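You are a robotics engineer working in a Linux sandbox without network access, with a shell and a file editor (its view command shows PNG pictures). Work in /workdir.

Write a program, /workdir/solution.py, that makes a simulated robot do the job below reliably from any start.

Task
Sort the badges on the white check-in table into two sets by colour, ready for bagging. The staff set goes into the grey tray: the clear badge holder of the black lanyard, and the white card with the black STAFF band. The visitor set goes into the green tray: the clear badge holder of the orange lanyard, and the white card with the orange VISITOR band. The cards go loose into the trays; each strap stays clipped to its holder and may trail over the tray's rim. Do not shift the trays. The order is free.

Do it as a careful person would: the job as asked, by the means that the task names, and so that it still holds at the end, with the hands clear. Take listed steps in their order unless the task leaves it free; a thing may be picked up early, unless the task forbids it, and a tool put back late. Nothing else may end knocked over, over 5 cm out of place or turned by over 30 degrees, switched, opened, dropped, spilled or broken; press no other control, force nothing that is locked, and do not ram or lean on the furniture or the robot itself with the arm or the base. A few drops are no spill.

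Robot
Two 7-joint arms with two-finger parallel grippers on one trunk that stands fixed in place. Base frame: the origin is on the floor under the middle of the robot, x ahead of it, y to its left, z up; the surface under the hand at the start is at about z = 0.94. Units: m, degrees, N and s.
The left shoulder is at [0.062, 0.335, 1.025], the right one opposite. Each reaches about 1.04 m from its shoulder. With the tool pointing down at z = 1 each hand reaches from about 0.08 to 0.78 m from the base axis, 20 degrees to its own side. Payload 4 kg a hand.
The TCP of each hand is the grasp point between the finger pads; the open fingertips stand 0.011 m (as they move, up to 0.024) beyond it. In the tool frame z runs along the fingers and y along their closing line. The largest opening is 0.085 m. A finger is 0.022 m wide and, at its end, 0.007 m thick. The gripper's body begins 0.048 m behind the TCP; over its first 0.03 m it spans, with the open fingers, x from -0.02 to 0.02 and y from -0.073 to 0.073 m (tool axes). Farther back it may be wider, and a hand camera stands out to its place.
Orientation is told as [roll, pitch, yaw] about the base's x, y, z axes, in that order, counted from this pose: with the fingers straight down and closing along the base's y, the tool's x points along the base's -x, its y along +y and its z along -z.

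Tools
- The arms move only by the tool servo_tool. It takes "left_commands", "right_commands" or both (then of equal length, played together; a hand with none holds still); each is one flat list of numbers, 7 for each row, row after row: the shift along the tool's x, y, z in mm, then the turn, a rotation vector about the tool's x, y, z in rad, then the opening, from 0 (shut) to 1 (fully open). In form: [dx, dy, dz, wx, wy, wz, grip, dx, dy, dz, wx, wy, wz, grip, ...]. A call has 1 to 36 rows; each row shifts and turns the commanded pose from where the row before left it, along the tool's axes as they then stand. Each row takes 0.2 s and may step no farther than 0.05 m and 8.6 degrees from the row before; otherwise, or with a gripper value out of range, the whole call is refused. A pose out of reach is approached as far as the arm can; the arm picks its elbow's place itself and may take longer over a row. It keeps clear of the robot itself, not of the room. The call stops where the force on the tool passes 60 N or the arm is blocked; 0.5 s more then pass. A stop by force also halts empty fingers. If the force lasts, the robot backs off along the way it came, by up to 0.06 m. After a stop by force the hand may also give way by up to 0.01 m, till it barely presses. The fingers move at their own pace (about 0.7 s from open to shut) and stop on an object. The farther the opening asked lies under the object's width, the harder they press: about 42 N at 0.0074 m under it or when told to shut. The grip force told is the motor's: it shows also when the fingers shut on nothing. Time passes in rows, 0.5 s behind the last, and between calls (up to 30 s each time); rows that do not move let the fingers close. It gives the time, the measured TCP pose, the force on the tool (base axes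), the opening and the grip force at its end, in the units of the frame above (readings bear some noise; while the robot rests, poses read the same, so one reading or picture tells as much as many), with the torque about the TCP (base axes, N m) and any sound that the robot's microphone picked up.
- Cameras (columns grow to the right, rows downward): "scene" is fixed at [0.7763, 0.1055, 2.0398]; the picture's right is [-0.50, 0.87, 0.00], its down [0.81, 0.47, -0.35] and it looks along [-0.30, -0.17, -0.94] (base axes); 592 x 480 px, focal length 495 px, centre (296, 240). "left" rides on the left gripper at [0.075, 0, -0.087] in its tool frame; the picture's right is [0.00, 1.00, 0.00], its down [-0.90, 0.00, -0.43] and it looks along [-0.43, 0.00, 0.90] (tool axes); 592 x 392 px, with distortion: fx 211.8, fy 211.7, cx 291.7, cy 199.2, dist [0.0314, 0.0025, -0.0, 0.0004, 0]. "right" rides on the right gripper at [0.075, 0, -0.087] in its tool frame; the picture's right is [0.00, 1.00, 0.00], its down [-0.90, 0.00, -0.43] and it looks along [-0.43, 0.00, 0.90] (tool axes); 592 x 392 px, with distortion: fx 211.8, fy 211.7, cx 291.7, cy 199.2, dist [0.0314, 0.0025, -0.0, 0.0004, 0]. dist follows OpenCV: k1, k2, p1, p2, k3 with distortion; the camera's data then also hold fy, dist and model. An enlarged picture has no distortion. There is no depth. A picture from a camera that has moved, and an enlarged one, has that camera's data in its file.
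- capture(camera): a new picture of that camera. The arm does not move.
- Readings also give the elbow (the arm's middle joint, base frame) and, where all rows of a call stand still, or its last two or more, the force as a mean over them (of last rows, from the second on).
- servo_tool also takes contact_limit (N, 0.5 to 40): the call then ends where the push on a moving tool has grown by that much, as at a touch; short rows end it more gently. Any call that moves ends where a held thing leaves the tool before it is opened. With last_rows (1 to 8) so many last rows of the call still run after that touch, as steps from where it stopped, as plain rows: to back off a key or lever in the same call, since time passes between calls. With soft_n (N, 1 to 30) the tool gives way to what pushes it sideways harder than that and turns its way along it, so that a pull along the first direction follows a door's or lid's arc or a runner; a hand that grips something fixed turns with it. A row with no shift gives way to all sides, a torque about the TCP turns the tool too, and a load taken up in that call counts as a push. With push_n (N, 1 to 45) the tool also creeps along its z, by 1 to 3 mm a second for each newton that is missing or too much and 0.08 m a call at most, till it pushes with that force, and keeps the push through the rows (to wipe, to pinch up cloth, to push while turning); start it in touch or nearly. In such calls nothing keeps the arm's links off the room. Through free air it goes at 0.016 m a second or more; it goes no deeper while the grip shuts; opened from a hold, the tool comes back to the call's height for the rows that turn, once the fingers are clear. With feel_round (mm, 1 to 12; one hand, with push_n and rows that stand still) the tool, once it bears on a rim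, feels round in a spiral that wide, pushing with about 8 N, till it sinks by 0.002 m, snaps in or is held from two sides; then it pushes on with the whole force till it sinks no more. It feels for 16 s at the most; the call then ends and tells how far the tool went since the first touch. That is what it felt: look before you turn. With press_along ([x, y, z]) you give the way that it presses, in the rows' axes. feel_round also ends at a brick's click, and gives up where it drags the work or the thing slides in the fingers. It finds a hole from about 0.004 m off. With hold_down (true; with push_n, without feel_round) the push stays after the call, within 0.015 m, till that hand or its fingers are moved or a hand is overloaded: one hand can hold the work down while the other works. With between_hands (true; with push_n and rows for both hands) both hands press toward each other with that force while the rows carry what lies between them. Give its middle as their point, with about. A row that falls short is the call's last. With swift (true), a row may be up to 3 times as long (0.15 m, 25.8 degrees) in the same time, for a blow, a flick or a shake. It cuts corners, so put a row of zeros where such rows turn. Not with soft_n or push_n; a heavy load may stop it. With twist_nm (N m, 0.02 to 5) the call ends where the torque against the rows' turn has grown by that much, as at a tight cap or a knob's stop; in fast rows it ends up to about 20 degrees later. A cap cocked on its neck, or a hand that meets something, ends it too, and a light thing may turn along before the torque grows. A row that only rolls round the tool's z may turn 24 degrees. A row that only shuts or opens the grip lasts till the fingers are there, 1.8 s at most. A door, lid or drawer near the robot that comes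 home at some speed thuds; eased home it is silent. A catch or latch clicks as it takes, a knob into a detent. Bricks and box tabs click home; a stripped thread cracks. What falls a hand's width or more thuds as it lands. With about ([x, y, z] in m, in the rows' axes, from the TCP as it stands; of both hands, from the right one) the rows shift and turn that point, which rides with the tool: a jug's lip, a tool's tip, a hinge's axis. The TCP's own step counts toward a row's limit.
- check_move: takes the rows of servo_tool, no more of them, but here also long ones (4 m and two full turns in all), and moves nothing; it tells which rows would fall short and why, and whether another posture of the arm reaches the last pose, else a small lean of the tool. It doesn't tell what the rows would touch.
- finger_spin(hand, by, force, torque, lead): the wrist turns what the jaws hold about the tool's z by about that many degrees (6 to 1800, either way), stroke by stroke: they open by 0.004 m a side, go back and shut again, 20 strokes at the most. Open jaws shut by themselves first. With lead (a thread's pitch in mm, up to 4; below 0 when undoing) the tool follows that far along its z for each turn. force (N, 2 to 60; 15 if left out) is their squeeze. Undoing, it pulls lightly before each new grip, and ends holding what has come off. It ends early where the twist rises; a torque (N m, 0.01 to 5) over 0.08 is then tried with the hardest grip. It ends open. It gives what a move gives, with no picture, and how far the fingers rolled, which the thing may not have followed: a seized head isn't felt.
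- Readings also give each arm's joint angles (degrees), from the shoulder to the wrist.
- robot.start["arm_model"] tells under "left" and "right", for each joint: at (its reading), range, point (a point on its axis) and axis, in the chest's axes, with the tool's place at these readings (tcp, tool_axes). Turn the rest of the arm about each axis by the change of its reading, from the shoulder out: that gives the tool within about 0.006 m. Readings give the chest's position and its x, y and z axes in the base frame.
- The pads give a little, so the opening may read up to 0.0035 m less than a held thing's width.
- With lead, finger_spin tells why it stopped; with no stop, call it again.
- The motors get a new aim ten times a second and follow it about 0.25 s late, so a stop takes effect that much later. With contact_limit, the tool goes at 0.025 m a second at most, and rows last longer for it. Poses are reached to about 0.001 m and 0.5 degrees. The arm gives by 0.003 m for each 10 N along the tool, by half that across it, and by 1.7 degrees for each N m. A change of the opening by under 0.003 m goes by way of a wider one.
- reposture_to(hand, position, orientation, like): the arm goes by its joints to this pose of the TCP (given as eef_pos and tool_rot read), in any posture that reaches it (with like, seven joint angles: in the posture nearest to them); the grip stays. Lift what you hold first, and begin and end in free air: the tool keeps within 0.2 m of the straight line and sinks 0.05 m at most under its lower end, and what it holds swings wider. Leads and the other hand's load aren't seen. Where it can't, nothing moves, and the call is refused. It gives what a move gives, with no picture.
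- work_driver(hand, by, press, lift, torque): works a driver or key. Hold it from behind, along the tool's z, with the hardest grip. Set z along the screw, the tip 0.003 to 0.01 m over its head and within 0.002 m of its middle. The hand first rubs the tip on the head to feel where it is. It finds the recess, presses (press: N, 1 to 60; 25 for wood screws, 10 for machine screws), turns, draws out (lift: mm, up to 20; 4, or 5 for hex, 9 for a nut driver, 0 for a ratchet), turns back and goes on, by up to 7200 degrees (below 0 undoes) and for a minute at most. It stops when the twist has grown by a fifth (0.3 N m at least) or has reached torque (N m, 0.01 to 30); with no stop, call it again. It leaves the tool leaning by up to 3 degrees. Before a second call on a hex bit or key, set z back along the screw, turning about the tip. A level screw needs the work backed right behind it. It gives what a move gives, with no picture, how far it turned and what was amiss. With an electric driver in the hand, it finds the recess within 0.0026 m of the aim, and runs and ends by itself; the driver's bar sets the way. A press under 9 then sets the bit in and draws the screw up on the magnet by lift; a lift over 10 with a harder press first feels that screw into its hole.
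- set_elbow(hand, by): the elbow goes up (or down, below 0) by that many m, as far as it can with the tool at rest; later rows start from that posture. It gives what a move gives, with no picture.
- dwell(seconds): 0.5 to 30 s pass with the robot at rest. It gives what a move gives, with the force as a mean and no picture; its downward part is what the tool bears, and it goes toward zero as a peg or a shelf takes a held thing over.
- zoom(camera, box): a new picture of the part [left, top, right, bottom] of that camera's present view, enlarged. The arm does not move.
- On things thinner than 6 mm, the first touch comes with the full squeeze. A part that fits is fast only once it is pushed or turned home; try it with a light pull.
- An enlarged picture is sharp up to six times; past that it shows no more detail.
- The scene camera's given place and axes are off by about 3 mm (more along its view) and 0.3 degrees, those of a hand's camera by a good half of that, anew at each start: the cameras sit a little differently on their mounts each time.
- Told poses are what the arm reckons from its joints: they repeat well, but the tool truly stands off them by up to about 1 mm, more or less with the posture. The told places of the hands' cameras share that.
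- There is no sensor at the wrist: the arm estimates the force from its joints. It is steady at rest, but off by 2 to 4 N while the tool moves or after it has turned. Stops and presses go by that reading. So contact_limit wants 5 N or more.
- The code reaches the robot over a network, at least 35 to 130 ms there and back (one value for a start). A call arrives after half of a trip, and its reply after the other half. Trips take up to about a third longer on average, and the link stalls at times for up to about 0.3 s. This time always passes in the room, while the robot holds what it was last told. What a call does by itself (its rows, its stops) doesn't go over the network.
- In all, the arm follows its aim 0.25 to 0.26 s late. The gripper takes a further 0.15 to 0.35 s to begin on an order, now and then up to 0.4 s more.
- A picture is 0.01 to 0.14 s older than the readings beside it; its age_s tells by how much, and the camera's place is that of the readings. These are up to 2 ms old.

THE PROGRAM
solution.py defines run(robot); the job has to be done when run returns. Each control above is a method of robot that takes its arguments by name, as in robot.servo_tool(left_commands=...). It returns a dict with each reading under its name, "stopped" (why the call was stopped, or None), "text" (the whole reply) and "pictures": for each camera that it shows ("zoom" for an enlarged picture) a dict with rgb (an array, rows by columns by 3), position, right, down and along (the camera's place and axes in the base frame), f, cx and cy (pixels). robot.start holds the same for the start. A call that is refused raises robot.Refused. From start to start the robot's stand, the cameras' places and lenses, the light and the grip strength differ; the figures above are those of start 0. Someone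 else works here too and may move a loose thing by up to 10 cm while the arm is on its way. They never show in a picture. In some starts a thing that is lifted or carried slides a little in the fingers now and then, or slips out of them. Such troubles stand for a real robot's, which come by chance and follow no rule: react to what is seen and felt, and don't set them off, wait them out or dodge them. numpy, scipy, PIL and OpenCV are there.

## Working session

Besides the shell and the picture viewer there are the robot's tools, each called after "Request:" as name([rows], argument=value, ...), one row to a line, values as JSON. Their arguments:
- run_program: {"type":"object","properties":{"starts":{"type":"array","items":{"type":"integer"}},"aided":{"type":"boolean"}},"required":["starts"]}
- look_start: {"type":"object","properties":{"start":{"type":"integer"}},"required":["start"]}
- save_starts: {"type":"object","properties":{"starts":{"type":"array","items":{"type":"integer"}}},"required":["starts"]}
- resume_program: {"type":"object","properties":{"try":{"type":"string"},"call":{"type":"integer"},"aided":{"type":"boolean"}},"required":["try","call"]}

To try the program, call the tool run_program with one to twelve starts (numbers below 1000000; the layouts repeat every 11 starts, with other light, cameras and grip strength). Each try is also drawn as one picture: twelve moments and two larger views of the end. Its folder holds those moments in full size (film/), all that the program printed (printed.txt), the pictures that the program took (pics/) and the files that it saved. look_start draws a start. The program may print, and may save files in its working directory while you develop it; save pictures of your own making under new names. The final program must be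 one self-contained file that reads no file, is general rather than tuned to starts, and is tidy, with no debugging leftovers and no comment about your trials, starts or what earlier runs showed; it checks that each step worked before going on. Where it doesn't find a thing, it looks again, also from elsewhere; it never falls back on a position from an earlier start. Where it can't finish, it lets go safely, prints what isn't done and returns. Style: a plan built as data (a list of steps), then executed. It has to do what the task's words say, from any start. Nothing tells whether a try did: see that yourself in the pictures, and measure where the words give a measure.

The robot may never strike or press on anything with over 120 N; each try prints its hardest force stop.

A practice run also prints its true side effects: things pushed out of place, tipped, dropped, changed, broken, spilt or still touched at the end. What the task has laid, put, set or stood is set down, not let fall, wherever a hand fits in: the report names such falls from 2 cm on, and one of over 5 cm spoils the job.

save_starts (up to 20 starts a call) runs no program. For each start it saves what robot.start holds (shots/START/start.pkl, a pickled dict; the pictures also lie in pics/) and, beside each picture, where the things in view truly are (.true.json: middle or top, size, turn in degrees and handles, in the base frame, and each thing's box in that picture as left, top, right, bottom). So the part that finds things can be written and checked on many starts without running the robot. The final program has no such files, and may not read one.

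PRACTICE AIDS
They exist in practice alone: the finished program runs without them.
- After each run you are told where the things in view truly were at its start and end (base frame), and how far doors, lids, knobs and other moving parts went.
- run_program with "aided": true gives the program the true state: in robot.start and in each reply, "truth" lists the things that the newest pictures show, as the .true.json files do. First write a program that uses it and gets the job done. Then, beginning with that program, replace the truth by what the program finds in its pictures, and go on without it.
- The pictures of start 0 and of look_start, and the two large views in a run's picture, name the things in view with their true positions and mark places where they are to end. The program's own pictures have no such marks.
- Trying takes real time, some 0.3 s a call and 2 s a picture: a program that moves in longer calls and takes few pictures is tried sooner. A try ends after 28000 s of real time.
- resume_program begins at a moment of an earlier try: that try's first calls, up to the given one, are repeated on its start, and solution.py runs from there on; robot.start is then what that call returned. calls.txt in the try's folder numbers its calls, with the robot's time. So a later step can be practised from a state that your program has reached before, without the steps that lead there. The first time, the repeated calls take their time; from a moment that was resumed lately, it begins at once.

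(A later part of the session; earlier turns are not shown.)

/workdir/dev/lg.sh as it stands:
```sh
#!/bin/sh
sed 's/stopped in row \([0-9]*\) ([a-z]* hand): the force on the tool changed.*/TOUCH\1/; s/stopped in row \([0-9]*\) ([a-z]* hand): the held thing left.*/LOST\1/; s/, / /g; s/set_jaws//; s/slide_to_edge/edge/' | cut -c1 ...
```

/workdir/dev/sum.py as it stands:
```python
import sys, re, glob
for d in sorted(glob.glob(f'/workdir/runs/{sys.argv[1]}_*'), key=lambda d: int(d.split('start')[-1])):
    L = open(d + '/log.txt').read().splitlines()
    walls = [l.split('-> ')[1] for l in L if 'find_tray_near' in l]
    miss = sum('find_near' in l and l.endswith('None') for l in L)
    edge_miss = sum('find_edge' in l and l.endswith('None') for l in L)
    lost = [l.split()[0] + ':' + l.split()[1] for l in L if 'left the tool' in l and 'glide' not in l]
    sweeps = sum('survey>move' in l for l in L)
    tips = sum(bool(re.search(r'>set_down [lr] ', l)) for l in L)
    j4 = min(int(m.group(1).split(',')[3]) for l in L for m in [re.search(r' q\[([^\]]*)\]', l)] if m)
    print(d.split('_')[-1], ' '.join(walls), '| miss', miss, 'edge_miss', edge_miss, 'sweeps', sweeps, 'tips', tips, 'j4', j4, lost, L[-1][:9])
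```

Request:
run_program(starts=[36,37,38,39,40,41,42,43])

```text
start 36: the program ran to its end; ended at 298 s after 182 calls; force stops 0; side effects: none; picture: runs/023_start36/film.png
truly, at the start (base frame, m): long black lanyard's badge holder middle [0.476, -0.29, 0.942], turned -81.0 degrees; packed tray middle [0.77, -0.17, 0.965], turned 0.0 degrees; orange lanyard's badge holder middle [0.235, -0.03, 0.942], turned -180.0 degrees; returns tray middle [0.68, 0.17, 0.965], turned -90.0 degrees; access card middle [0.29, 0.1, 0.94], turned -90.0 degrees; access card middle [0.29, 0.22, 0.94], turned -90.0 degrees; orange lanyard middle [0.288, -0.139, 0.945], its own corners [[0.291, -0.094, 0.941], [0.31, -0.088, 0.943], [0.292, -0.094, 0.943], [0.31, -0.087, 0.941]], 76% lying open; tape crimp middle [0.296, -0.076, 0.943], turned to 8.8 degrees (shut -170.0, open 170.0); swivel ring middle [0.289, -0.058, 0.944], turned to -0.0 degrees (shut 0.0, open 360.0); snap hook middle [0.283, -0.038, 0.943], turned to -71.0 degrees (shut -76.0, open 75.0); tape crimp middle [0.469, -0.197, 0.942], turned to -5.9 degrees (shut -170.0, open 170.0); swivel ring middle [0.469, -0.216, 0.943], turned to -0.0 degrees (shut 0.0, open 360.0); snap hook middle [0.469, -0.237, 0.943], turned to -9.3 degrees (shut -75.0, open 75.0); long black lanyard middle [0.576, -0.088, 0.943], its own corners [[0.479, -0.181, 0.941], [0.479, -0.181, 0.943], [0.459, -0.181, 0.943], [0.459, -0.181, 0.941]], 61% lying open
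truly, at the end (base frame, m): long black lanyard's badge holder middle [0.778, -0.212, 0.945], turned -2.0 degrees; packed tray middle [0.77, -0.17, 0.965], turned 0.0 degrees; orange lanyard's badge holder middle [0.651, 0.173, 0.945], turned 0.0 degrees; returns tray middle [0.681, 0.17, 0.965], turned -90.0 degrees; access card middle [0.781, -0.139, 0.943], turned 0.0 degrees; access card middle [0.75, 0.173, 0.944], turned -179.0 degrees; check-in sign middle [0.67, 0.497, 0.961], turned -88.0 degrees
truly, parts that move: tape crimp turns from -170 (shut) to 170 (open) degrees: 8.8 at the start, 8.8 to 8.8 on the way, 8.8 at the end; swivel ring turns from 0 (shut) to 360 (open) degrees: -0 at the start, -0 to -0 on the way, -0 at the end; snap hook turns from -76 (shut) to 75 (open) degrees: -71 at the start, -71 to -71 on the way, -71 at the end; tape crimp turns from -170 (shut) to 170 (open) degrees: -5.9 at the start, -5.9 to -5.9 on the way, -5.9 at the end; swivel ring turns from 0 (shut) to 360 (open) degrees: -0 at the start, -0 to -0 on the way, -0 at the end; snap hook turns from -75 (shut) to 75 (open) degrees: -9.3 at the start, -9.3 to -9.3 on the way, -9.3 at the end; snap hook turns from -76 (shut) to 75 (open) degrees: -71 at the start, -75.9 to -69.7 on the way, -75.9 at the end; snap hook turns from -75 (shut) to 75 (open) degrees: -9.3 at the start, -9.3 to 15.2 on the way, 15.2 at the end

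start 37: the program ran to its end; ended at 337 s after 212 calls; force stops 0; side effects: none; picture: runs/023_start37/film.png
truly, at the start (base frame, m): long black lanyard's badge holder middle [0.475, -0.34, 0.942], turned -81.0 degrees; packed tray middle [0.77, -0.22, 0.965], turned 0.0 degrees; orange lanyard's badge holder middle [0.235, -0.08, 0.942], turned -180.0 degrees; returns tray middle [0.68, 0.12, 0.965], turned -90.0 degrees; access card middle [0.29, 0.05, 0.94], turned -90.0 degrees; access card middle [0.29, 0.17, 0.94], turned -90.0 degrees; orange lanyard middle [0.288, -0.189, 0.945], its own corners [[0.291, -0.144, 0.941], [0.31, -0.138, 0.943], [0.292, -0.144, 0.943], [0.31, -0.137, 0.941]], 76% lying open; tape crimp middle [0.296, -0.126, 0.943], turned to 8.8 degrees (shut -170.0, open 170.0); swivel ring middle [0.289, -0.108, 0.944], turned to -0.0 degrees (shut 0.0, open 360.0); snap hook middle [0.283, -0.088, 0.943], turned to -71.0 degrees (shut -76.0, open 75.0); tape crimp middle [0.469, -0.247, 0.942], turned to -5.9 degrees (shut -170.0, open 170.0); swivel ring middle [0.469, -0.266, 0.943], turned to -0.0 degrees (shut 0.0, open 360.0); snap hook middle [0.468, -0.287, 0.943], turned to -9.3 degrees (shut -75.0, open 75.0); long black lanyard middle [0.576, -0.138, 0.943], its own corners [[0.479, -0.231, 0.941], [0.479, -0.231, 0.943], [0.459, -0.231, 0.943], [0.459, -0.231, 0.941]], 61% lying open
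truly, at the end (base frame, m): long black lanyard's badge holder middle [0.78, -0.255, 0.945], turned -1.0 degrees; packed tray middle [0.768, -0.22, 0.965], turned 0.0 degrees; orange lanyard's badge holder middle [0.65, 0.119, 0.945], turned 1.0 degrees; returns tray middle [0.681, 0.12, 0.965], turned -90.0 degrees; access card middle [0.782, -0.184, 0.943], turned -1.0 degrees; access card middle [0.75, 0.12, 0.944], turned 1.0 degrees
truly, parts that move: tape crimp turns from -170 (shut) to 170 (open) degrees: 8.8 at the start, 8.8 to 8.8 on the way, 8.8 at the end; swivel ring turns from 0 (shut) to 360 (open) degrees: -0 at the start, -0 to -0 on the way, -0 at the end; snap hook turns from -76 (shut) to 75 (open) degrees: -71 at the start, -71 to -71 on the way, -71 at the end; tape crimp turns from -170 (shut) to 170 (open) degrees: -5.9 at the start, -5.9 to -5.9 on the way, -5.9 at the end; swivel ring turns from 0 (shut) to 360 (open) degrees: -0 at the start, -0 to -0 on the way, -0 at the end; snap hook turns from -75 (shut) to 75 (open) degrees: -9.3 at the start, -9.3 to -9.2 on the way, -9.2 at the end; snap hook turns from -75 (shut) to 75 (open) degrees: -9.3 at the start, -9.3 to 7.8 on the way, 6.2 at the end; swivel ring turns from 0 (shut) to 360 (open) degrees: -0 at the start, -0.1 to 49.3 on the way, 0 at the end
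VISITOR card, pick_up: no hand has the room and the reach to take it to its tray

start 38: the program ran to its end; ended at 290 s after 177 calls; force stops 0; side effects: none; picture: runs/023_start38/film.png
truly, at the start (base frame, m): long black lanyard's badge holder middle [0.575, -0.24, 0.942], turned -81.0 degrees; packed tray middle [0.87, -0.12, 0.965], turned 0.0 degrees; orange lanyard's badge holder middle [0.335, 0.02, 0.942], turned -180.0 degrees; returns tray middle [0.78, 0.22, 0.965], turned -90.0 degrees; access card middle [0.39, 0.15, 0.94], turned -90.0 degrees; access card middle [0.39, 0.27, 0.94], turned -90.0 degrees; snap hook middle [0.383, 0.012, 0.943], turned to -71.0 degrees (shut -76.0, open 75.0); swivel ring middle [0.389, -0.008, 0.944], turned to -0.0 degrees (shut 0.0, open 360.0); tape crimp middle [0.396, -0.026, 0.943], turned to 8.8 degrees (shut -170.0, open 170.0); orange lanyard middle [0.388, -0.089, 0.945], its own corners [[0.391, -0.044, 0.941], [0.41, -0.038, 0.943], [0.392, -0.044, 0.943], [0.41, -0.038, 0.941]], 76% lying open
truly, at the end (base frame, m): long black lanyard's badge holder middle [0.879, -0.158, 0.945], turned -2.0 degrees; packed tray middle [0.87, -0.12, 0.965], turned 0.0 degrees; orange lanyard's badge holder middle [0.752, 0.22, 0.945], turned 0.0 degrees; returns tray middle [0.781, 0.22, 0.965], turned -90.0 degrees; access card middle [0.882, -0.086, 0.943], turned -1.0 degrees; access card middle [0.85, 0.221, 0.944], turned -180.0 degrees
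truly, parts that move: snap hook turns from -76 (shut) to 75 (open) degrees: -71 at the start, -75.9 to -69.6 on the way, -75.9 at the end; swivel ring turns from 0 (shut) to 360 (open) degrees: -0 at the start, -34.3 to 55.2 on the way, -0 at the end; tape crimp turns from -170 (shut) to 170 (open) degrees: 8.8 at the start, -90.9 to 26.9 on the way, -46.8 at the end; tape crimp turns from -170 (shut) to 170 (open) degrees: 8.8 at the start, 8.8 to 8.8 on the way, 8.8 at the end; tape crimp turns from -170 (shut) to 170 (open) degrees: -5.9 at the start, -5.9 to -5.9 on the way, -5.9 at the end; swivel ring turns from 0 (shut) to 360 (open) degrees: -0 at the start, -0 to -0 on the way, -0 at the end; swivel ring turns from 0 (shut) to 360 (open) degrees: -0 at the start, -0 to -0 on the way, -0 at the end; snap hook turns from -76 (shut) to 75 (open) degrees: -71 at the start, -71 to -71 on the way, -71 at the end

start 39: the program ran to its end; ended at 359 s after 219 calls; force stops 0; side effects: none; picture: runs/023_start39/film.png
truly, at the start (base frame, m): long black lanyard's badge holder middle [0.475, -0.29, 0.942], turned -81.0 degrees; packed tray middle [0.77, -0.17, 0.965], turned 0.0 degrees; orange lanyard's badge holder middle [0.235, -0.03, 0.942], turned -180.0 degrees; returns tray middle [0.68, 0.17, 0.965], turned -90.0 degrees; access card middle [0.29, 0.1, 0.94], turned -90.0 degrees; access card middle [0.29, 0.22, 0.94], turned -90.0 degrees; orange lanyard middle [0.288, -0.139, 0.945], its own corners [[0.291, -0.094, 0.941], [0.31, -0.088, 0.943], [0.292, -0.094, 0.943], [0.31, -0.087, 0.941]], 76% lying open; tape crimp middle [0.296, -0.076, 0.943], turned to 8.8 degrees (shut -170.0, open 170.0); swivel ring middle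 [0.289, -0.058, 0.944], turned to -0.0 degrees (shut 0.0, open 360.0); snap hook middle [0.283, -0.038, 0.943], turned to -71.0 degrees (shut -76.0, open 75.0); tape crimp middle [0.469, -0.197, 0.942], turned to -5.9 degrees (shut -170.0, open 170.0); swivel ring middle [0.469, -0.216, 0.943], turned to -0.0 degrees (shut 0.0, open 360.0); snap hook middle [0.468, -0.237, 0.943], turned to -9.3 degrees (shut -75.0, open 75.0); long black lanyard middle [0.576, -0.088, 0.943], its own corners [[0.479, -0.181, 0.941], [0.479, -0.181, 0.943], [0.459, -0.181, 0.943], [0.459, -0.181, 0.941]], 61% lying open
truly, at the end (base frame, m): long black lanyard's badge holder middle [0.779, -0.206, 0.945], turned 0.0 degrees; packed tray middle [0.77, -0.17, 0.965], turned 0.0 degrees; orange lanyard's badge holder middle [0.649, 0.17, 0.945], turned 1.0 degrees; returns tray middle [0.681, 0.17, 0.965], turned -90.0 degrees; access card middle [0.78, -0.134, 0.943], turned 0.0 degrees; access card middle [0.75, 0.17, 0.944], turned -179.0 degrees; check-in sign middle [0.67, 0.497, 0.961], turned -88.0 degrees
truly, parts that move: tape crimp turns from -170 (shut) to 170 (open) degrees: 8.8 at the start, 8.8 to 8.8 on the way, 8.8 at the end; swivel ring turns from 0 (shut) to 360 (open) degrees: -0 at the start, -0 to -0 on the way, -0 at the end; snap hook turns from -76 (shut) to 75 (open) degrees: -71 at the start, -71 to -71 on the way, -71 at the end; tape crimp turns from -170 (shut) to 170 (open) degrees: -5.9 at the start, -6.2 to -5.9 on the way, -6.2 at the end; swivel ring turns from 0 (shut) to 360 (open) degrees: -0 at the start, -0 to -0 on the way, -0 at the end; snap hook turns from -75 (shut) to 75 (open) degrees: -9.3 at the start, -9.3 to -9.3 on the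 way, -9.3 at the end; snap hook turns from -76 (shut) to 75 (open) degrees: -71 at the start, -75.9 to -71 on the way, -75.9 at the end; snap hook turns from -75 (shut) to 75 (open) degrees: -9.3 at the start, -49.2 to 1.3 on the way, -1.3 at the end
STAFF card, slide_to_edge: stopped in row 10 (right hand): the arm was blocked (hand on something outside); the commanded pose is now the measured one

start 40: the program ran to its end; ended at 328 s after 207 calls; force stops 0; side effects: none; picture: runs/023_start40/film.png
truly, at the start (base frame, m): long black lanyard's badge holder middle [0.475, -0.34, 0.942], turned -81.0 degrees; packed tray middle [0.77, -0.22, 0.965], turned 0.0 degrees; orange lanyard's badge holder middle [0.235, -0.08, 0.942], turned -180.0 degrees; returns tray middle [0.68, 0.12, 0.965], turned -90.0 degrees; access card middle [0.29, 0.05, 0.94], turned -90.0 degrees; access card middle [0.29, 0.17, 0.94], turned -90.0 degrees; swivel ring middle [0.469, -0.266, 0.943], turned to -0.0 degrees (shut 0.0, open 360.0); tape crimp middle [0.469, -0.247, 0.942], turned to -5.9 degrees (shut -170.0, open 170.0); snap hook middle [0.468, -0.287, 0.943], turned to -9.3 degrees (shut -75.0, open 75.0); orange lanyard middle [0.288, -0.189, 0.945], its own corners [[0.291, -0.144, 0.941], [0.31, -0.138, 0.943], [0.292, -0.144, 0.943], [0.31, -0.137, 0.941]], 76% lying open; tape crimp middle [0.296, -0.126, 0.943], turned to 8.8 degrees (shut -170.0, open 170.0); swivel ring middle [0.289, -0.108, 0.944], turned to -0.0 degrees (shut 0.0, open 360.0); snap hook middle [0.283, -0.088, 0.943], turned to -71.0 degrees (shut -76.0, open 75.0); long black lanyard middle [0.576, -0.138, 0.943], its own corners [[0.479, -0.231, 0.941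], [0.479, -0.231, 0.943], [0.459, -0.231, 0.943], [0.459, -0.231, 0.941]], 61% lying open
truly, at the end (base frame, m): long black lanyard's badge holder middle [0.779, -0.254, 0.945], turned -1.0 degrees; packed tray middle [0.77, -0.22, 0.965], turned 0.0 degrees; orange lanyard's badge holder middle [0.651, 0.12, 0.945], turned -1.0 degrees; returns tray middle [0.681, 0.12, 0.965], turned -90.0 degrees; access card middle [0.783, -0.181, 0.943], turned -1.0 degrees; access card middle [0.746, 0.12, 0.944], turned 0.0 degrees
truly, parts that move: swivel ring turns from 0 (shut) to 360 (open) degrees: -0 at the start, -0 to -0 on the way, -0 at the end; tape crimp turns from -170 (shut) to 170 (open) degrees: -5.9 at the start, -5.9 to -5.6 on the way, -5.6 at the end; snap hook turns from -75 (shut) to 75 (open) degrees: -9.3 at the start, -9.3 to -9.3 on the way, -9.3 at the end; tape crimp turns from -170 (shut) to 170 (open) degrees: 8.8 at the start, 8.8 to 8.8 on the way, 8.8 at the end; swivel ring turns from 0 (shut) to 360 (open) degrees: -0 at the start, -0 to -0 on the way, -0 at the end; snap hook turns from -76 (shut) to 75 (open) degrees: -71 at the start, -71 to -71 on the way, -71 at the end; snap hook turns from -75 (shut) to 75 (open) degrees: -9.3 at the start, -26.9 to 4.7 on the way, 4.7 at the end; swivel ring turns from 0 (shut) to 360 (open) degrees: -0 at the start, -27.2 to 41.4 on the way, 0 at the end
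VISITOR card, pick_up: no hand has the room and the reach to take it to its tray

start 41: the program ran to its end; ended at 286 s after 177 calls; force stops 0; side effects: none; picture: runs/023_start41/film.png
truly, at the start (base frame, m): long black lanyard's badge holder middle [0.576, -0.24, 0.942], turned -81.0 degrees; packed tray middle [0.87, -0.12, 0.965], turned 0.0 degrees; orange lanyard's badge holder middle [0.335, 0.02, 0.942], turned -180.0 degrees; returns tray middle [0.78, 0.22, 0.965], turned -90.0 degrees; access card middle [0.39, 0.15, 0.94], turned -90.0 degrees; access card middle [0.39, 0.27, 0.94], turned -90.0 degrees; orange lanyard middle [0.388, -0.089, 0.945], its own corners [[0.391, -0.044, 0.941], [0.41, -0.038, 0.943], [0.392, -0.044, 0.943], [0.41, -0.037, 0.941]], 76% lying open; tape crimp middle [0.396, -0.026, 0.943], turned to 8.8 degrees (shut -170.0, open 170.0); swivel ring middle [0.389, -0.008, 0.944], turned to -0.0 degrees (shut 0.0, open 360.0); snap hook middle [0.383, 0.012, 0.943], turned to -71.0 degrees (shut -76.0, open 75.0); tape crimp middle [0.569, -0.147, 0.942], turned to -5.9 degrees (shut -170.0, open 170.0); swivel ring middle [0.569, -0.166, 0.943], turned to -0.0 degrees (shut 0.0, open 360.0); snap hook middle [0.569, -0.187, 0.943], turned to -9.3 degrees (shut -75.0, open 75.0); long black lanyard middle [0.676, -0.038, 0.943], its own corners [[0.579, -0.131, 0.941], [0.579, -0.131, 0.943], [0.559, -0.131, 0.943], [0.559, -0.131, 0.941]], 61% lying open
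truly, at the end (base frame, m): long black lanyard's badge holder middle [0.88, -0.155, 0.945], turned 1.0 degrees; packed tray middle [0.87, -0.12, 0.965], turned 0.0 degrees; orange lanyard's badge holder middle [0.752, 0.219, 0.945], turned -1.0 degrees; returns tray middle [0.78, 0.22, 0.965], turned -90.0 degrees; access card middle [0.881, -0.083, 0.943], turned -2.0 degrees; access card middle [0.849, 0.222, 0.944], turned -177.0 degrees
truly, parts that move: tape crimp turns from -170 (shut) to 170 (open) degrees: 8.8 at the start, 8.8 to 8.8 on the way, 8.8 at the end; swivel ring turns from 0 (shut) to 360 (open) degrees: -0 at the start, -0 to -0 on the way, -0 at the end; snap hook turns from -76 (shut) to 75 (open) degrees: -71 at the start, -71 to -71 on the way, -71 at the end; tape crimp turns from -170 (shut) to 170 (open) degrees: -5.9 at the start, -5.9 to -5.9 on the way, -5.9 at the end; swivel ring turns from 0 (shut) to 360 (open) degrees: -0 at the start, -0 to -0 on the way, -0 at the end; snap hook turns from -75 (shut) to 75 (open) degrees: -9.3 at the start, -9.3 to -9.3 on the way, -9.3 at the end; snap hook turns from -76 (shut) to 75 (open) degrees: -71 at the start, -75.9 to -70 on the way, -75.9 at the end; tape crimp turns from -170 (shut) to 170 (open) degrees: -5.9 at the start, -72.3 to 27.3 on the way, -72.3 at the end

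start 42: the program ran to its end; ended at 293 s after 182 calls; force stops 0; side effects: none; picture: runs/023_start42/film.png
truly, at the start (base frame, m): long black lanyard's badge holder middle [0.576, -0.24, 0.942], turned -81.0 degrees; packed tray middle [0.87, -0.12, 0.965], turned 0.0 degrees; orange lanyard's badge holder middle [0.335, 0.02, 0.942], turned -180.0 degrees; returns tray middle [0.78, 0.22, 0.965], turned -90.0 degrees; access card middle [0.39, 0.15, 0.94], turned -90.0 degrees; access card middle [0.39, 0.27, 0.94], turned -90.0 degrees; orange lanyard middle [0.388, -0.089, 0.945], its own corners [[0.391, -0.044, 0.941], [0.41, -0.038, 0.943], [0.392, -0.044, 0.943], [0.41, -0.037, 0.941]], 76% lying open; tape crimp middle [0.396, -0.026, 0.943], turned to 8.8 degrees (shut -170.0, open 170.0); swivel ring middle [0.389, -0.008, 0.944], turned to -0.0 degrees (shut 0.0, open 360.0); snap hook middle [0.383, 0.012, 0.943], turned to -71.0 degrees (shut -76.0, open 75.0); tape crimp middle [0.569, -0.147, 0.942], turned to -5.9 degrees (shut -170.0, open 170.0); swivel ring middle [0.569, -0.166, 0.943], turned to -0.0 degrees (shut 0.0, open 360.0); snap hook middle [0.569, -0.187, 0.943], turned to -9.3 degrees (shut -75.0, open 75.0); long black lanyard middle [0.676, -0.038, 0.943], its own corners [[0.579, -0.131, 0.941], [0.579, -0.131, 0.943], [0.559, -0.131, 0.943], [0.559, -0.131, 0.941]], 61% lying open
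truly, at the end (base frame, m): long black lanyard's badge holder middle [0.881, -0.155, 0.945], turned -1.0 degrees; packed tray middle [0.87, -0.12, 0.965], turned 0.0 degrees; orange lanyard's badge holder middle [0.753, 0.222, 0.945], turned 2.0 degrees; returns tray middle [0.78, 0.22, 0.966], turned -90.0 degrees; access card middle [0.882, -0.084, 0.943], turned 0.0 degrees; access card middle [0.85, 0.222, 0.944], turned 179.0 degrees
truly, parts that move: tape crimp turns from -170 (shut) to 170 (open) degrees: 8.8 at the start, 8.8 to 8.8 on the way, 8.8 at the end; swivel ring turns from 0 (shut) to 360 (open) degrees: -0 at the start, -0 to -0 on the way, -0 at the end; snap hook turns from -76 (shut) to 75 (open) degrees: -71 at the start, -71 to -71 on the way, -71 at the end; tape crimp turns from -170 (shut) to 170 (open) degrees: -5.9 at the start, -5.9 to -5.9 on the way, -5.9 at the end; swivel ring turns from 0 (shut) to 360 (open) degrees: -0 at the start, -0 to -0 on the way, -0 at the end; snap hook turns from -75 (shut) to 75 (open) degrees: -9.3 at the start, -9.3 to -9.3 on the way, -9.3 at the end; snap hook turns from -76 (shut) to 75 (open) degrees: -71 at the start, -75.9 to -71 on the way, -75.9 at the end; snap hook turns from -75 (shut) to 75 (open) degrees: -9.3 at the start, -9.3 to 24.3 on the way, 3.8 at the end

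start 43: the program ran to its end; ended at 300 s after 182 calls; force stops 0; side effects: none; picture: runs/023_start43/film.png
truly, at the start (base frame, m): long black lanyard's badge holder middle [0.575, -0.24, 0.942], turned -81.0 degrees; packed tray middle [0.87, -0.12, 0.965], turned 0.0 degrees; orange lanyard's badge holder middle [0.335, 0.02, 0.942], turned -180.0 degrees; returns tray middle [0.78, 0.22, 0.965], turned -90.0 degrees; access card middle [0.39, 0.15, 0.94], turned -90.0 degrees; access card middle [0.39, 0.27, 0.94], turned -90.0 degrees; snap hook middle [0.383, 0.012, 0.943], turned to -71.0 degrees (shut -76.0, open 75.0); swivel ring middle [0.389, -0.008, 0.944], turned to -0.0 degrees (shut 0.0, open 360.0); tape crimp middle [0.396, -0.026, 0.943], turned to 8.8 degrees (shut -170.0, open 170.0); orange lanyard middle [0.388, -0.089, 0.945], its own corners [[0.391, -0.044, 0.941], [0.41, -0.038, 0.943], [0.392, -0.044, 0.943], [0.41, -0.038, 0.941]], 76% lying open
truly, at the end (base frame, m): long black lanyard's badge holder middle [0.879, -0.156, 0.945], turned -3.0 degrees; packed tray middle [0.87, -0.12, 0.965], turned 0.0 degrees; orange lanyard's badge holder middle [0.751, 0.221, 0.945], turned 1.0 degrees; returns tray middle [0.78, 0.22, 0.965], turned -90.0 degrees; access card middle [0.882, -0.085, 0.943], turned 0.0 degrees; access card middle [0.85, 0.223, 0.944], turned 180.0 degrees
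truly, parts that move: snap hook turns from -76 (shut) to 75 (open) degrees: -71 at the start, -75.9 to -71 on the way, -75.9 at the end; swivel ring turns from 0 (shut) to 360 (open) degrees: -0 at the start, -0.3 to 63.3 on the way, -0 at the end; tape crimp turns from -170 (shut) to 170 (open) degrees: 8.8 at the start, -85.5 to 26.6 on the way, 26.6 at the end; swivel ring turns from 0 (shut) to 360 (open) degrees: -0 at the start, -0 to -0 on the way, -0 at the end; tape crimp turns from -170 (shut) to 170 (open) degrees: 8.8 at the start, 8.8 to 8.8 on the way, 8.8 at the end; tape crimp turns from -170 (shut) to 170 (open) degrees: -5.9 at the start, -5.9 to -5.9 on the way, -5.9 at the end; swivel ring turns from 0 (shut) to 360 (open) degrees: -0 at the start, -0 to -0 on the way, -0 at the end; snap hook turns from -76 (shut) to 75 (open) degrees: -71 at the start, -71 to -71 on the way, -71 at the end
```

```bash
cd /workdir && python3 dev/sum.py 023 | cut -c1-220; n=$(grep -n 'pick_up.*check\|pick_up>' runs/023_start37/log.txt | head -30 | cut -c1-60 | tr '\n' ';'); echo $n; awk '$1>=64 && $1<=92 {p=1} $1>92 && $1<999 {p=0} p' runs/023_start37/log.txt | grep -v 'lower' | dev/lg.sh 260
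```

```text
start36 F(0.7683,-0.1771,89.2) F(0.6795,0.1719,-179.5) F(0.7689,-0.1785,89.5) F(0.6795,0.1720,-179.5) | miss 0 edge_miss 0 sweeps 0 tips 2 j4 44 [] cpu 43.04
start37 F(0.7715,-0.2216,89.4) F(0.6808,0.1188,-179.8) F(0.7706,-0.2217,89.5) F(0.6813,0.1201,-179.5) | miss 0 edge_miss 0 sweeps 0 tips 2 j4 44 [] cpu 55.64
start38 F(0.8718,-0.1262,88.3) F(0.7790,0.2204,-179.5) F(0.8709,-0.1246,88.6) F(0.7801,0.2206,179.9) | miss 0 edge_miss 0 sweeps 0 tips 2 j4 38 [] cpu 45.18
start39 F(0.7714,-0.1722,89.2) F(0.6791,0.1700,179.9) F(0.7717,-0.1725,89.3) F(0.6787,0.1704,-179.9) | miss 0 edge_miss 0 sweeps 0 tips 2 j4 44 [] cpu 52.76
start40 F(0.7740,-0.2211,89.6) F(0.6785,0.1199,179.6) F(0.7725,-0.2200,89.5) F(0.6801,0.1214,-179.5) | miss 0 edge_miss 0 sweeps 0 tips 2 j4 44 [] cpu 54.33
start41 F(0.8710,-0.1217,89.3) F(0.7773,0.2200,-178.9) F(0.8704,-0.1204,89.9) F(0.7790,0.2192,-179.0) | miss 0 edge_miss 0 sweeps 0 tips 2 j4 38 [] cpu 42.60
start42 F(0.8719,-0.1223,89.5) F(0.7799,0.2213,179.9) F(0.8719,-0.1213,89.5) F(0.7808,0.2214,-180.0) | miss 0 edge_miss 0 sweeps 0 tips 2 j4 37 [] cpu 45.74
start43 F(0.8697,-0.1231,89.3) F(0.7797,0.2207,-179.7) F(0.8688,-0.1231,89.4) F(0.7807,0.2208,0.2) | miss 0 edge_miss 0 sweeps 0 tips 2 j4 39 [] cpu 42.53
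36:38 pick_up><genexpr>>can_follow r ok;37:39 pick_up>take>aim>move r t76.2 p[0.18, 0.0565, 1.0331] ;38:40 pick_up>take>aim>capture right ;40:41 pick_up>take>descend>move r t78.5 p[0.1865, 0.056, 0.9;41:42 pick_up>take>descend>lower r t79.5 p[0.1846, 0.0569, 0;42:43 pick_up>take>descend>lower r t81.2 p[0.1851, 0.0558, 0;43:44 pick_up>take>squeeze>set_jaws r t83.7 p[0.1851, 0.0557;44:45 pick_up>take r t86.3 p[0.1854, 0.0557, 0.9755] r[0.2, ;91:88 pick_up><genexpr>>can_follow r row 1, 2, 3, 4 (row 1: ;92:89 pick_up><genexpr>>can_follow r row 1, 2, 3, 4 (row 1: ;93:90 pick_up><genexpr>>can_follow r row 1, 2, 3 (row 1: the;94:91 pick_up><genexpr>>can_follow l row 5, 6, 7, 8, 9, 10, ;95:92 pick_up><genexpr>>can_follow l row 5, 6, 7, 8, 9, 10, ;96:93 pick_up><genexpr>>can_follow l row 5, 6, 7, 8, 9, 10, ;97:94 pick_up><genexpr>>can_follow l row 3, 4, 5, 6, 7, 8, 9;98:95 pick_up><genexpr>>can_follow l row 5, 6, 7, 8, 9, 10, ;99:96 pick_up><genexpr>>can_follow l row 6, 7, 8, 9, 10, 11,;100:97 pick_up><genexpr>>can_follow l row 3, 4, 5, 6, 7, 8, ;101:98 pick_up><genexpr>>can_follow l row 6, 7, 8, 9, 10, 11;102:99 pick_up><genexpr>>can_follow r row 11 (row 11: the ar;103:100 pick_up><genexpr>>can_follow r row 11 (row 11: the a;104:101 pick_up><genexpr>>can_follow r row 1, 2, 3 (row 1: t;105:102 pick_up><genexpr>>can_follow r row 11 (row 11: the a;106:103 pick_up><genexpr>>can_follow r row 1, 2 (row 1: the ;115:117 pick_up><genexpr>>can_follow r ok;116:118 pick_up>move r t186.1 p[0.1734, 0.211, 1.1009] r[0.2;117:119 pick_up>take>aim>move r t188.4 p[0.1737, 0.2126, 1.0;118:120 pick_up>take>aim>capture right ;120:121 pick_up>take>descend>move r t190.3 p[0.1789, 0.2029,;121:122 pick_up>take>descend>lower r t191.3 p[0.1791, 0.2025;
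69 edge>slides_for>can_follow r ok
70 edge>slides_for>can_follow r ok
71 edge>move r t128.1 p[0.1724 0.2022 1.054] r[-0.3 0.0 -180.0] F[-0.3 1.8 -0.4] w0.0666 g0.0 q[-85 -37 -138 59 -24 91 -60] 
72 edge>capture right 
      find_edge ['F(0.1937,0.2024,0.1)'] -> F(0.1997,0.2024,0.1)
73 edge>slide>aim>move r t129.5 p[0.2848 0.178 1.03] r[0.0 -0.3 -179.8] F[-0.7 0.4 -1.2] w0.0666 g0.1 q[-98 -40 -139 59 -25 90 -48] 
74 edge>slide>aim>capture right 
      find_near ['card' 'F(0.2840,0.1776,-90.1)'] -> F(0.2885,0.1693,-89.9)
75 edge>slide>descend>move r t131.3 p[0.2876 0.169 0.9693] r[0.2 0.4 -179.9] F[-0.5 0.4 0.0] w0.0605 g0.0 q[-96 -41 -139 69 -25 79 -45] 
77 edge>slide>wipe><genexpr>>glide r t137.2 p[0.2693 0.2024 0.959] r[0.1 0.3 179.8] F[2.8 -2.0 16.1] w0.0621 g5.5 q[-94 -44 -138 64 -28 81 -48] 
78 edge>slide>wipe><genexpr>>glide r t142.2 p[0.2627 0.2051 0.9592] r[-0.3 0.7 -90.3] F[-2.5 0.3 17.3] w0.0614 g5.5 q[-100 -41 -153 65 -18 77 35] 
79 edge>slide>lift>glide r t143.6 p[0.2621 0.2022 0.9611] r[-0.1 0.2 -89.7] F[-0.9 0.6 0.6] w0.0605 g0.0 q[-98 -42 -148 65 -21 78 38] LOST4
80 edge>slide>lift>glide r t144.8 p[0.2637 0.2056 0.9845] r[-0.1 0.3 -90.2] F[-1.3 0.1 -0.4] w0.0605 g0.0 q[-98 -41 -148 62 -21 82 36] 
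81 edge>slide>aim>move r t148.0 p[0.2798 0.2015 1.0293] r[-0.4 0.2 -179.9] F[-0.3 0.5 -0.7] w0.0666 g0.0 q[-94 -44 -130 54 -33 93 -47] 
82 edge>slide>aim>capture right 
      find_near ['card' 'F(0.2657,0.2025,0.1)'] -> F(0.2602,0.2048,-1.7)
83 edge>slide>descend>move r t149.8 p[0.2756 0.2044 0.9709] r[0.0 -0.1 178.3] F[-0.9 0.4 0.3] w0.0198 g0.0 q[-92 -47 -129 61 -35 86 -46] 
86 edge>slide>wipe><genexpr>>glide r t156.2 p[0.232 0.203 0.9652] r[0.1 0.0 179.6] F[3.3 -0.6 6.3] w0.0198 g0.1 q[-89 -43 -135 67 -29 81 -51] 
87 edge>slide>lift>glide r t157.7 p[0.2297 0.2024 0.9849] r[0.1 0.0 -180.0] F[1.3 -1.4 -0.8] w0.0198 g0.0 q[-89 -42 -134 65 -29 84 -51] 
88 pick_up><genexpr>>can_follow r row 1 2 3 4 (row 1: the arm would meet the robot's body; short by 0.035 m and 18.0 degrees; another posture of the arm reaches the last pose)
89 pick_up><genexpr>>can_follow r row 1 2 3 4 (row 1: the arm would meet the robot's body; short by 0.034 m and 17.0 degrees; another posture of the arm reaches the last pose)
90 pick_up><genexpr>>can_follow r row 1 2 3 (row 1: the arm would meet the robot's body; short by 0.025 m and 11.0 degrees; another posture of the arm reaches the last pose)
91 pick_up><genexpr>>can_follow l row 5 6 7 8 9 10 11 12 13 14 15 16 (row 5: the arm would meet the other arm; short by 0.033 m and 17.0 degrees; another posture of the arm reaches the last pose)
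92 pick_up><genexpr>>can_follow l row 5 6 7 8 9 10 11 12 13 14 15 16 (row 5: the arm would meet the other arm; short by 0.022 m and 12.0 degrees; another posture of the arm reaches the last pose)
```

```bash
cd /workdir && grep -B12 -A8 'arm was blocked' runs/023_start39/log.txt | dev/lg.sh 230
```

```text
25 edge>slide>descend>move r t48.0 p[0.2918 0.1006 0.971] r[-0.3 0.2 179.9] F[-1.5 0.3 -1.6] w0.0605 g0.2 q[-86 -40 -116 83 -36 79 -29] 
26 edge>slide>descend>lower r t50.4 p[0.2921 0.0997 0.9595] r[-0.2 0.2 179.9] F[-0.6 -0.3 0.8] w0.0605 g0.7 q[-87 -40 -119 84 -35 76 -30] TOUCH9
27 edge>slide>wipe><genexpr>>glide r t52.8 p[0.272 0.0999 0.9586] r[-0.5 0.5 179.7] F[4.8 0.1 15.3] w0.0621 g4.5 q[-84 -38 -121 87 -33 74 -33] 
28 edge>slide>wipe><genexpr>>glide r t57.9 p[0.2656 0.0995 0.9585] r[-0.3 -0.1 -90.8] F[-0.2 -0.9 16.5] w0.0623 g4.4 q[-93 -32 -139 87 -22 70 47] 
29 edge>slide>lift>glide r t58.9 p[0.2651 0.0995 0.9596] r[-0.1 -0.3 -90.5] F[-0.1 0.9 1.5] w0.0605 g0.3 q[-92 -32 -138 86 -22 70 47] LOST3
30 edge>slide>lift>glide r t60.1 p[0.2659 0.0997 0.9838] r[-0.1 -0.2 -91.0] F[0.6 0.4 0.2] w0.0605 g0.0 q[-92 -31 -137 84 -21 74 46] 
31 edge>slide>aim>move r t63.2 p[0.2827 0.0989 1.0305] r[-0.4 0.2 180.0] F[0.1 0.0 0.3] w0.0665 g0.1 q[-85 -36 -115 77 -33 86 -33] 
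32 edge>slide>aim>capture right 
      find_near ['card' 'F(0.2682,0.0987,-0.2)'] -> F(0.2668,0.0974,-1.7)
33 edge>slide>descend>move r t65.3 p[0.2824 0.0962 0.97] r[0.6 0.0 178.3] F[-0.3 0.9 1.3] w0.0196 g0.1 q[-86 -39 -119 84 -34 78 -33] 
34 edge>slide>descend>lower r t67.0 p[0.2824 0.0966 0.9648] r[-0.1 0.0 178.4] F[-0.4 -0.8 0.7] w0.0196 g0.1 q[-85 -39 -119 85 -34 77 -32] TOUCH6
35 edge>slide>descend>lower r t68.3 p[0.2825 0.0965 0.9648] r[-0.1 0.0 178.4] F[0.2 -0.4 -0.4] w0.0196 g0.1 q[-85 -39 -119 85 -34 77 -32] TOUCH3
36 edge>slide>wipe><genexpr>>glide r t70.8 p[0.2714 0.0973 0.965] r[-0.1 0.1 178.5] F[0.6 -0.1 -0.8] w0.0196 g0.4 q[-83 -38 -118 86 -34 76 -33] stopped in row 10 (right hand): the arm was blocked (hand on something outside); the c
37 edge>slide>lift>glide r t72.2 p[0.2716 0.0971 0.9897] r[-0.2 0.1 178.6] F[-0.6 -1.5 -2.8] w0.0196 g0.1 q[-83 -37 -117 83 -33 80 -34] 
38 withdraw>park>park r t74.3 p[0.2712 0.0979 1.1305] r[-0.2 0.2 178.5] F[0.1 0.7 -1.9] w0.0196 g0.0 q[-87 -32 -116 61 -30 102 -40] 
39 withdraw>park>park r t80.3 p[0.2799 -0.6104 1.1494] r[0.1 0.1 129.8] F[0.2 0.1 0.3] w0.0196 g0.0 q[-53 6 -2 81 0 93 2] 
40 locate>survey>capture scene 
      find_edge ['F(0.3000,0.0000,0.0)'] -> F(0.2003,0.0000,0.1)
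      find_tray ['grey'] -> F(0.7712,-0.1701,89.1)
      find_tray ['green'] -> F(0.6771,0.1728,-178.0)
      things_in ['scene'] -> cardF(0.2488,0.0977,-0.9) s1.00 k0.99 o-0.20 | cardF(0.2892,0.2187,-89.9) s1.00 k0.99 o0.37 | holderF(0.4750,-0.2893,-80.7) s0.99 k1.00 o-0.66 | holderF(0.2349,-0.0308,-179.7) s0.98 k1.00 o0.63
```

```bash
cd /workdir && ls runs/023_start39; grep -E '^3[5-7] ' runs/023_start39/calls.txt | cut -c1-300; grep -l 'arm was blocked' runs/*/log.txt; for s in 36 37 38 39 40 41; do echo $s; grep 'wipe' runs/023_start$s/log.txt | dev/lg.sh 250 | sed 's/edge>slide>wipe><genexpr>>glide//; s/q\[[^]]*\]//'; done
```

```text
calls.txt
film
film.png
log.txt
pics
printed.txt
solution.py
35 68.3 s servo_tool
36 70.8 s servo_tool
37 72.2 s servo_tool
runs/023_start39/log.txt
36
27  r t52.1 p[0.2698 0.1021 0.9586] r[-0.4 0.5 -179.9] F[4.5 -0.3 15.5] w0.0621 g4.8  
28  r t57.2 p[0.2618 0.1026 0.9585] r[-0.4 0.4 -90.6] F[-0.2 2.3 15.8] w0.0621 g5.4  
36  r t70.6 p[0.231 0.1018 0.9646] r[-0.1 0.1 179.6] F[1.4 0.1 7.4] w0.0195 g0.2  
77  l t133.3 p[0.2678 0.149 0.9584] r[-0.6 0.2 -179.7] F[0.8 5.0 16.5] w0.0621 g6.1  
78  l t138.3 p[0.2662 0.1443 0.9585] r[0.0 0.6 90.2] F[0.4 0.5 15.8] w0.0615 g5.0  
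86  l t152.4 p[0.2335 0.1458 0.9644] r[-0.2 0.1 -179.7] F[-0.2 -0.9 7.9] w0.0201 g0.3  
37
27  r t53.8 p[0.2705 0.0569 0.9591] r[-0.1 0.5 -179.9] F[3.2 -0.1 14.8] w0.0611 g4.8  
28  r t58.8 p[0.2626 0.0581 0.9592] r[-0.3 0.1 -90.4] F[-0.4 0.4 15.6] w0.0611 g4.5  
36  r t72.0 p[0.2331 0.0573 0.9652] r[-0.2 0.4 -179.8] F[3.2 0.4 7.7] w0.0198 g0.7  
77  r t137.2 p[0.2693 0.2024 0.959] r[0.1 0.3 179.8] F[2.8 -2.0 16.1] w0.0621 g5.5  
78  r t142.2 p[0.2627 0.2051 0.9592] r[-0.3 0.7 -90.3] F[-2.5 0.3 17.3] w0.0614 g5.5  
86  r t156.2 p[0.232 0.203 0.9652] r[0.1 0.0 179.6] F[3.3 -0.6 6.3] w0.0198 g0.1  
38
26  r t52.1 p[0.3711 0.1457 0.9575] r[-0.7 0.6 179.7] F[5.9 1.1 15.0] w0.0629 g6.3  
27  r t57.1 p[0.3647 0.1443 0.9574] r[-0.5 0.2 -90.5] F[1.5 -1.6 16.9] w0.0624 g5.3  
35  r t70.5 p[0.3346 0.1445 0.9639] r[-0.2 0.2 179.3] F[3.6 -0.1 4.9] w0.02 g0.3  
75  l t127.4 p[0.3674 0.1403 0.9583] r[-0.7 0.2 179.5] F[0.9 6.4 15.2] w0.0629 g5.5  
76  l t132.2 p[0.3656 0.1356 0.9582] r[0.1 0.8 90.1] F[0.3 1.7 16.7] w0.0629 g4.9  
84  l t145.6 p[0.3325 0.1382 0.9647] r[0.0 0.2 -179.9] F[1.3 -1.1 7.3] w0.0204 g0.0  
39
27  r t52.8 p[0.272 0.0999 0.9586] r[-0.5 0.5 179.7] F[4.8 0.1 15.3] w0.0621 g4.5  
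28  r t57.9 p[0.2656 0.0995 0.9585] r[-0.3 -0.1 -90.8] F[-0.2 -0.9 16.5] w0.0623 g4.4  
36  r t70.8 p[0.2714 0.0973 0.965] r[-0.1 0.1 178.5] F[0.6 -0.1 -0.8] w0.0196 g0.4  stopped in row 10 (right hand): the arm was blocked (hand on something outside); the commanded pose is now
59  r t103.2 p[0.2811 0.0983 0.9646] r[-0.1 0.2 179.7] F[-2.8 -0.1 9.3] w0.0205 g0.2  
65  r t114.0 p[0.2674 0.0992 0.959] r[-0.1 0.2 -90.0] F[-0.5 1.0 14.4] w0.0612 g4.1  
73  r t127.9 p[0.2335 0.0969 0.9649] r[-0.4 0.4 180.0] F[1.2 0.3 5.5] w0.0205 g0.2  
114  l t192.0 p[0.2664 0.1452 0.9581] r[-0.7 0.2 179.8] F[2.0 5.2 16.9] w0.0633 g7.6  
115  l t196.8 p[0.2652 0.1404 0.9583] r[0.2 1.0 90.7] F[1.4 -1.4 12.0] w0.0621 g3.5  
123  l t210.4 p[0.2312 0.1418 0.9647] r[0.3 0.2 -179.5] F[1.4 0.6 7.8] w0.0205 g0.0  
40
26  r t53.3 p[0.2736 0.0527 0.9587] r[-0.1 0.7 -179.9] F[3.6 0.5 16.4] w0.0617 g5.0  
27  r t58.3 p[0.2663 0.053 0.9587] r[-0.4 0.1 -90.3] F[1.0 0.2 16.6] w0.0619 g4.6  
35  r t71.8 p[0.2354 0.0527 0.9647] r[-0.2 0.1 179.7] F[3.8 0.4 7.2] w0.0204 g0.6  
75  r t134.6 p[0.2728 0.1962 0.9588] r[-0.1 0.7 -179.7] F[3.4 -2.9 15.5] w0.0619 g5.7  
76  r t139.6 p[0.2662 0.1997 0.9587] r[-0.4 0.5 -90.5] F[1.2 0.8 15.8] w0.0619 g5.6  
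84  r t153.2 p[0.2355 0.197 0.9648] r[-0.2 0.2 180.0] F[3.1 -0.6 8.1] w0.0199 g0.0  
41
26  r t52.1 p[0.3702 0.1539 0.9582] r[-0.3 0.6 -179.9] F[7.9 0.2 16.7] w0.0621 g5.3  
27  r t57.1 p[0.3628 0.1552 0.9584] r[-0.2 0.1 -90.1] F[1.5 -1.9 17.8] w0.0624 g6.0  
35  r t70.3 p[0.332 0.1542 0.9648] r[-0.3 0.4 179.9] F[4.4 -0.3 6.8] w0.0205 g0.6  
75  l t126.7 p[0.3649 0.1517 0.9579] r[-0.9 0.4 -179.8] F[0.7 6.2 14.6] w0.0629 g4.9  
76  l t131.7 p[0.3637 0.1462 0.9579] r[0.0 1.0 90.9] F[-0.7 -1.8 15.7] w0.0629 g5.2  
84  l t145.3 p[0.3294 0.149 0.9645] r[0.1 0.3 -179.7] F[2.9 -0.4 8.3] w0.0205 g0.1  
```

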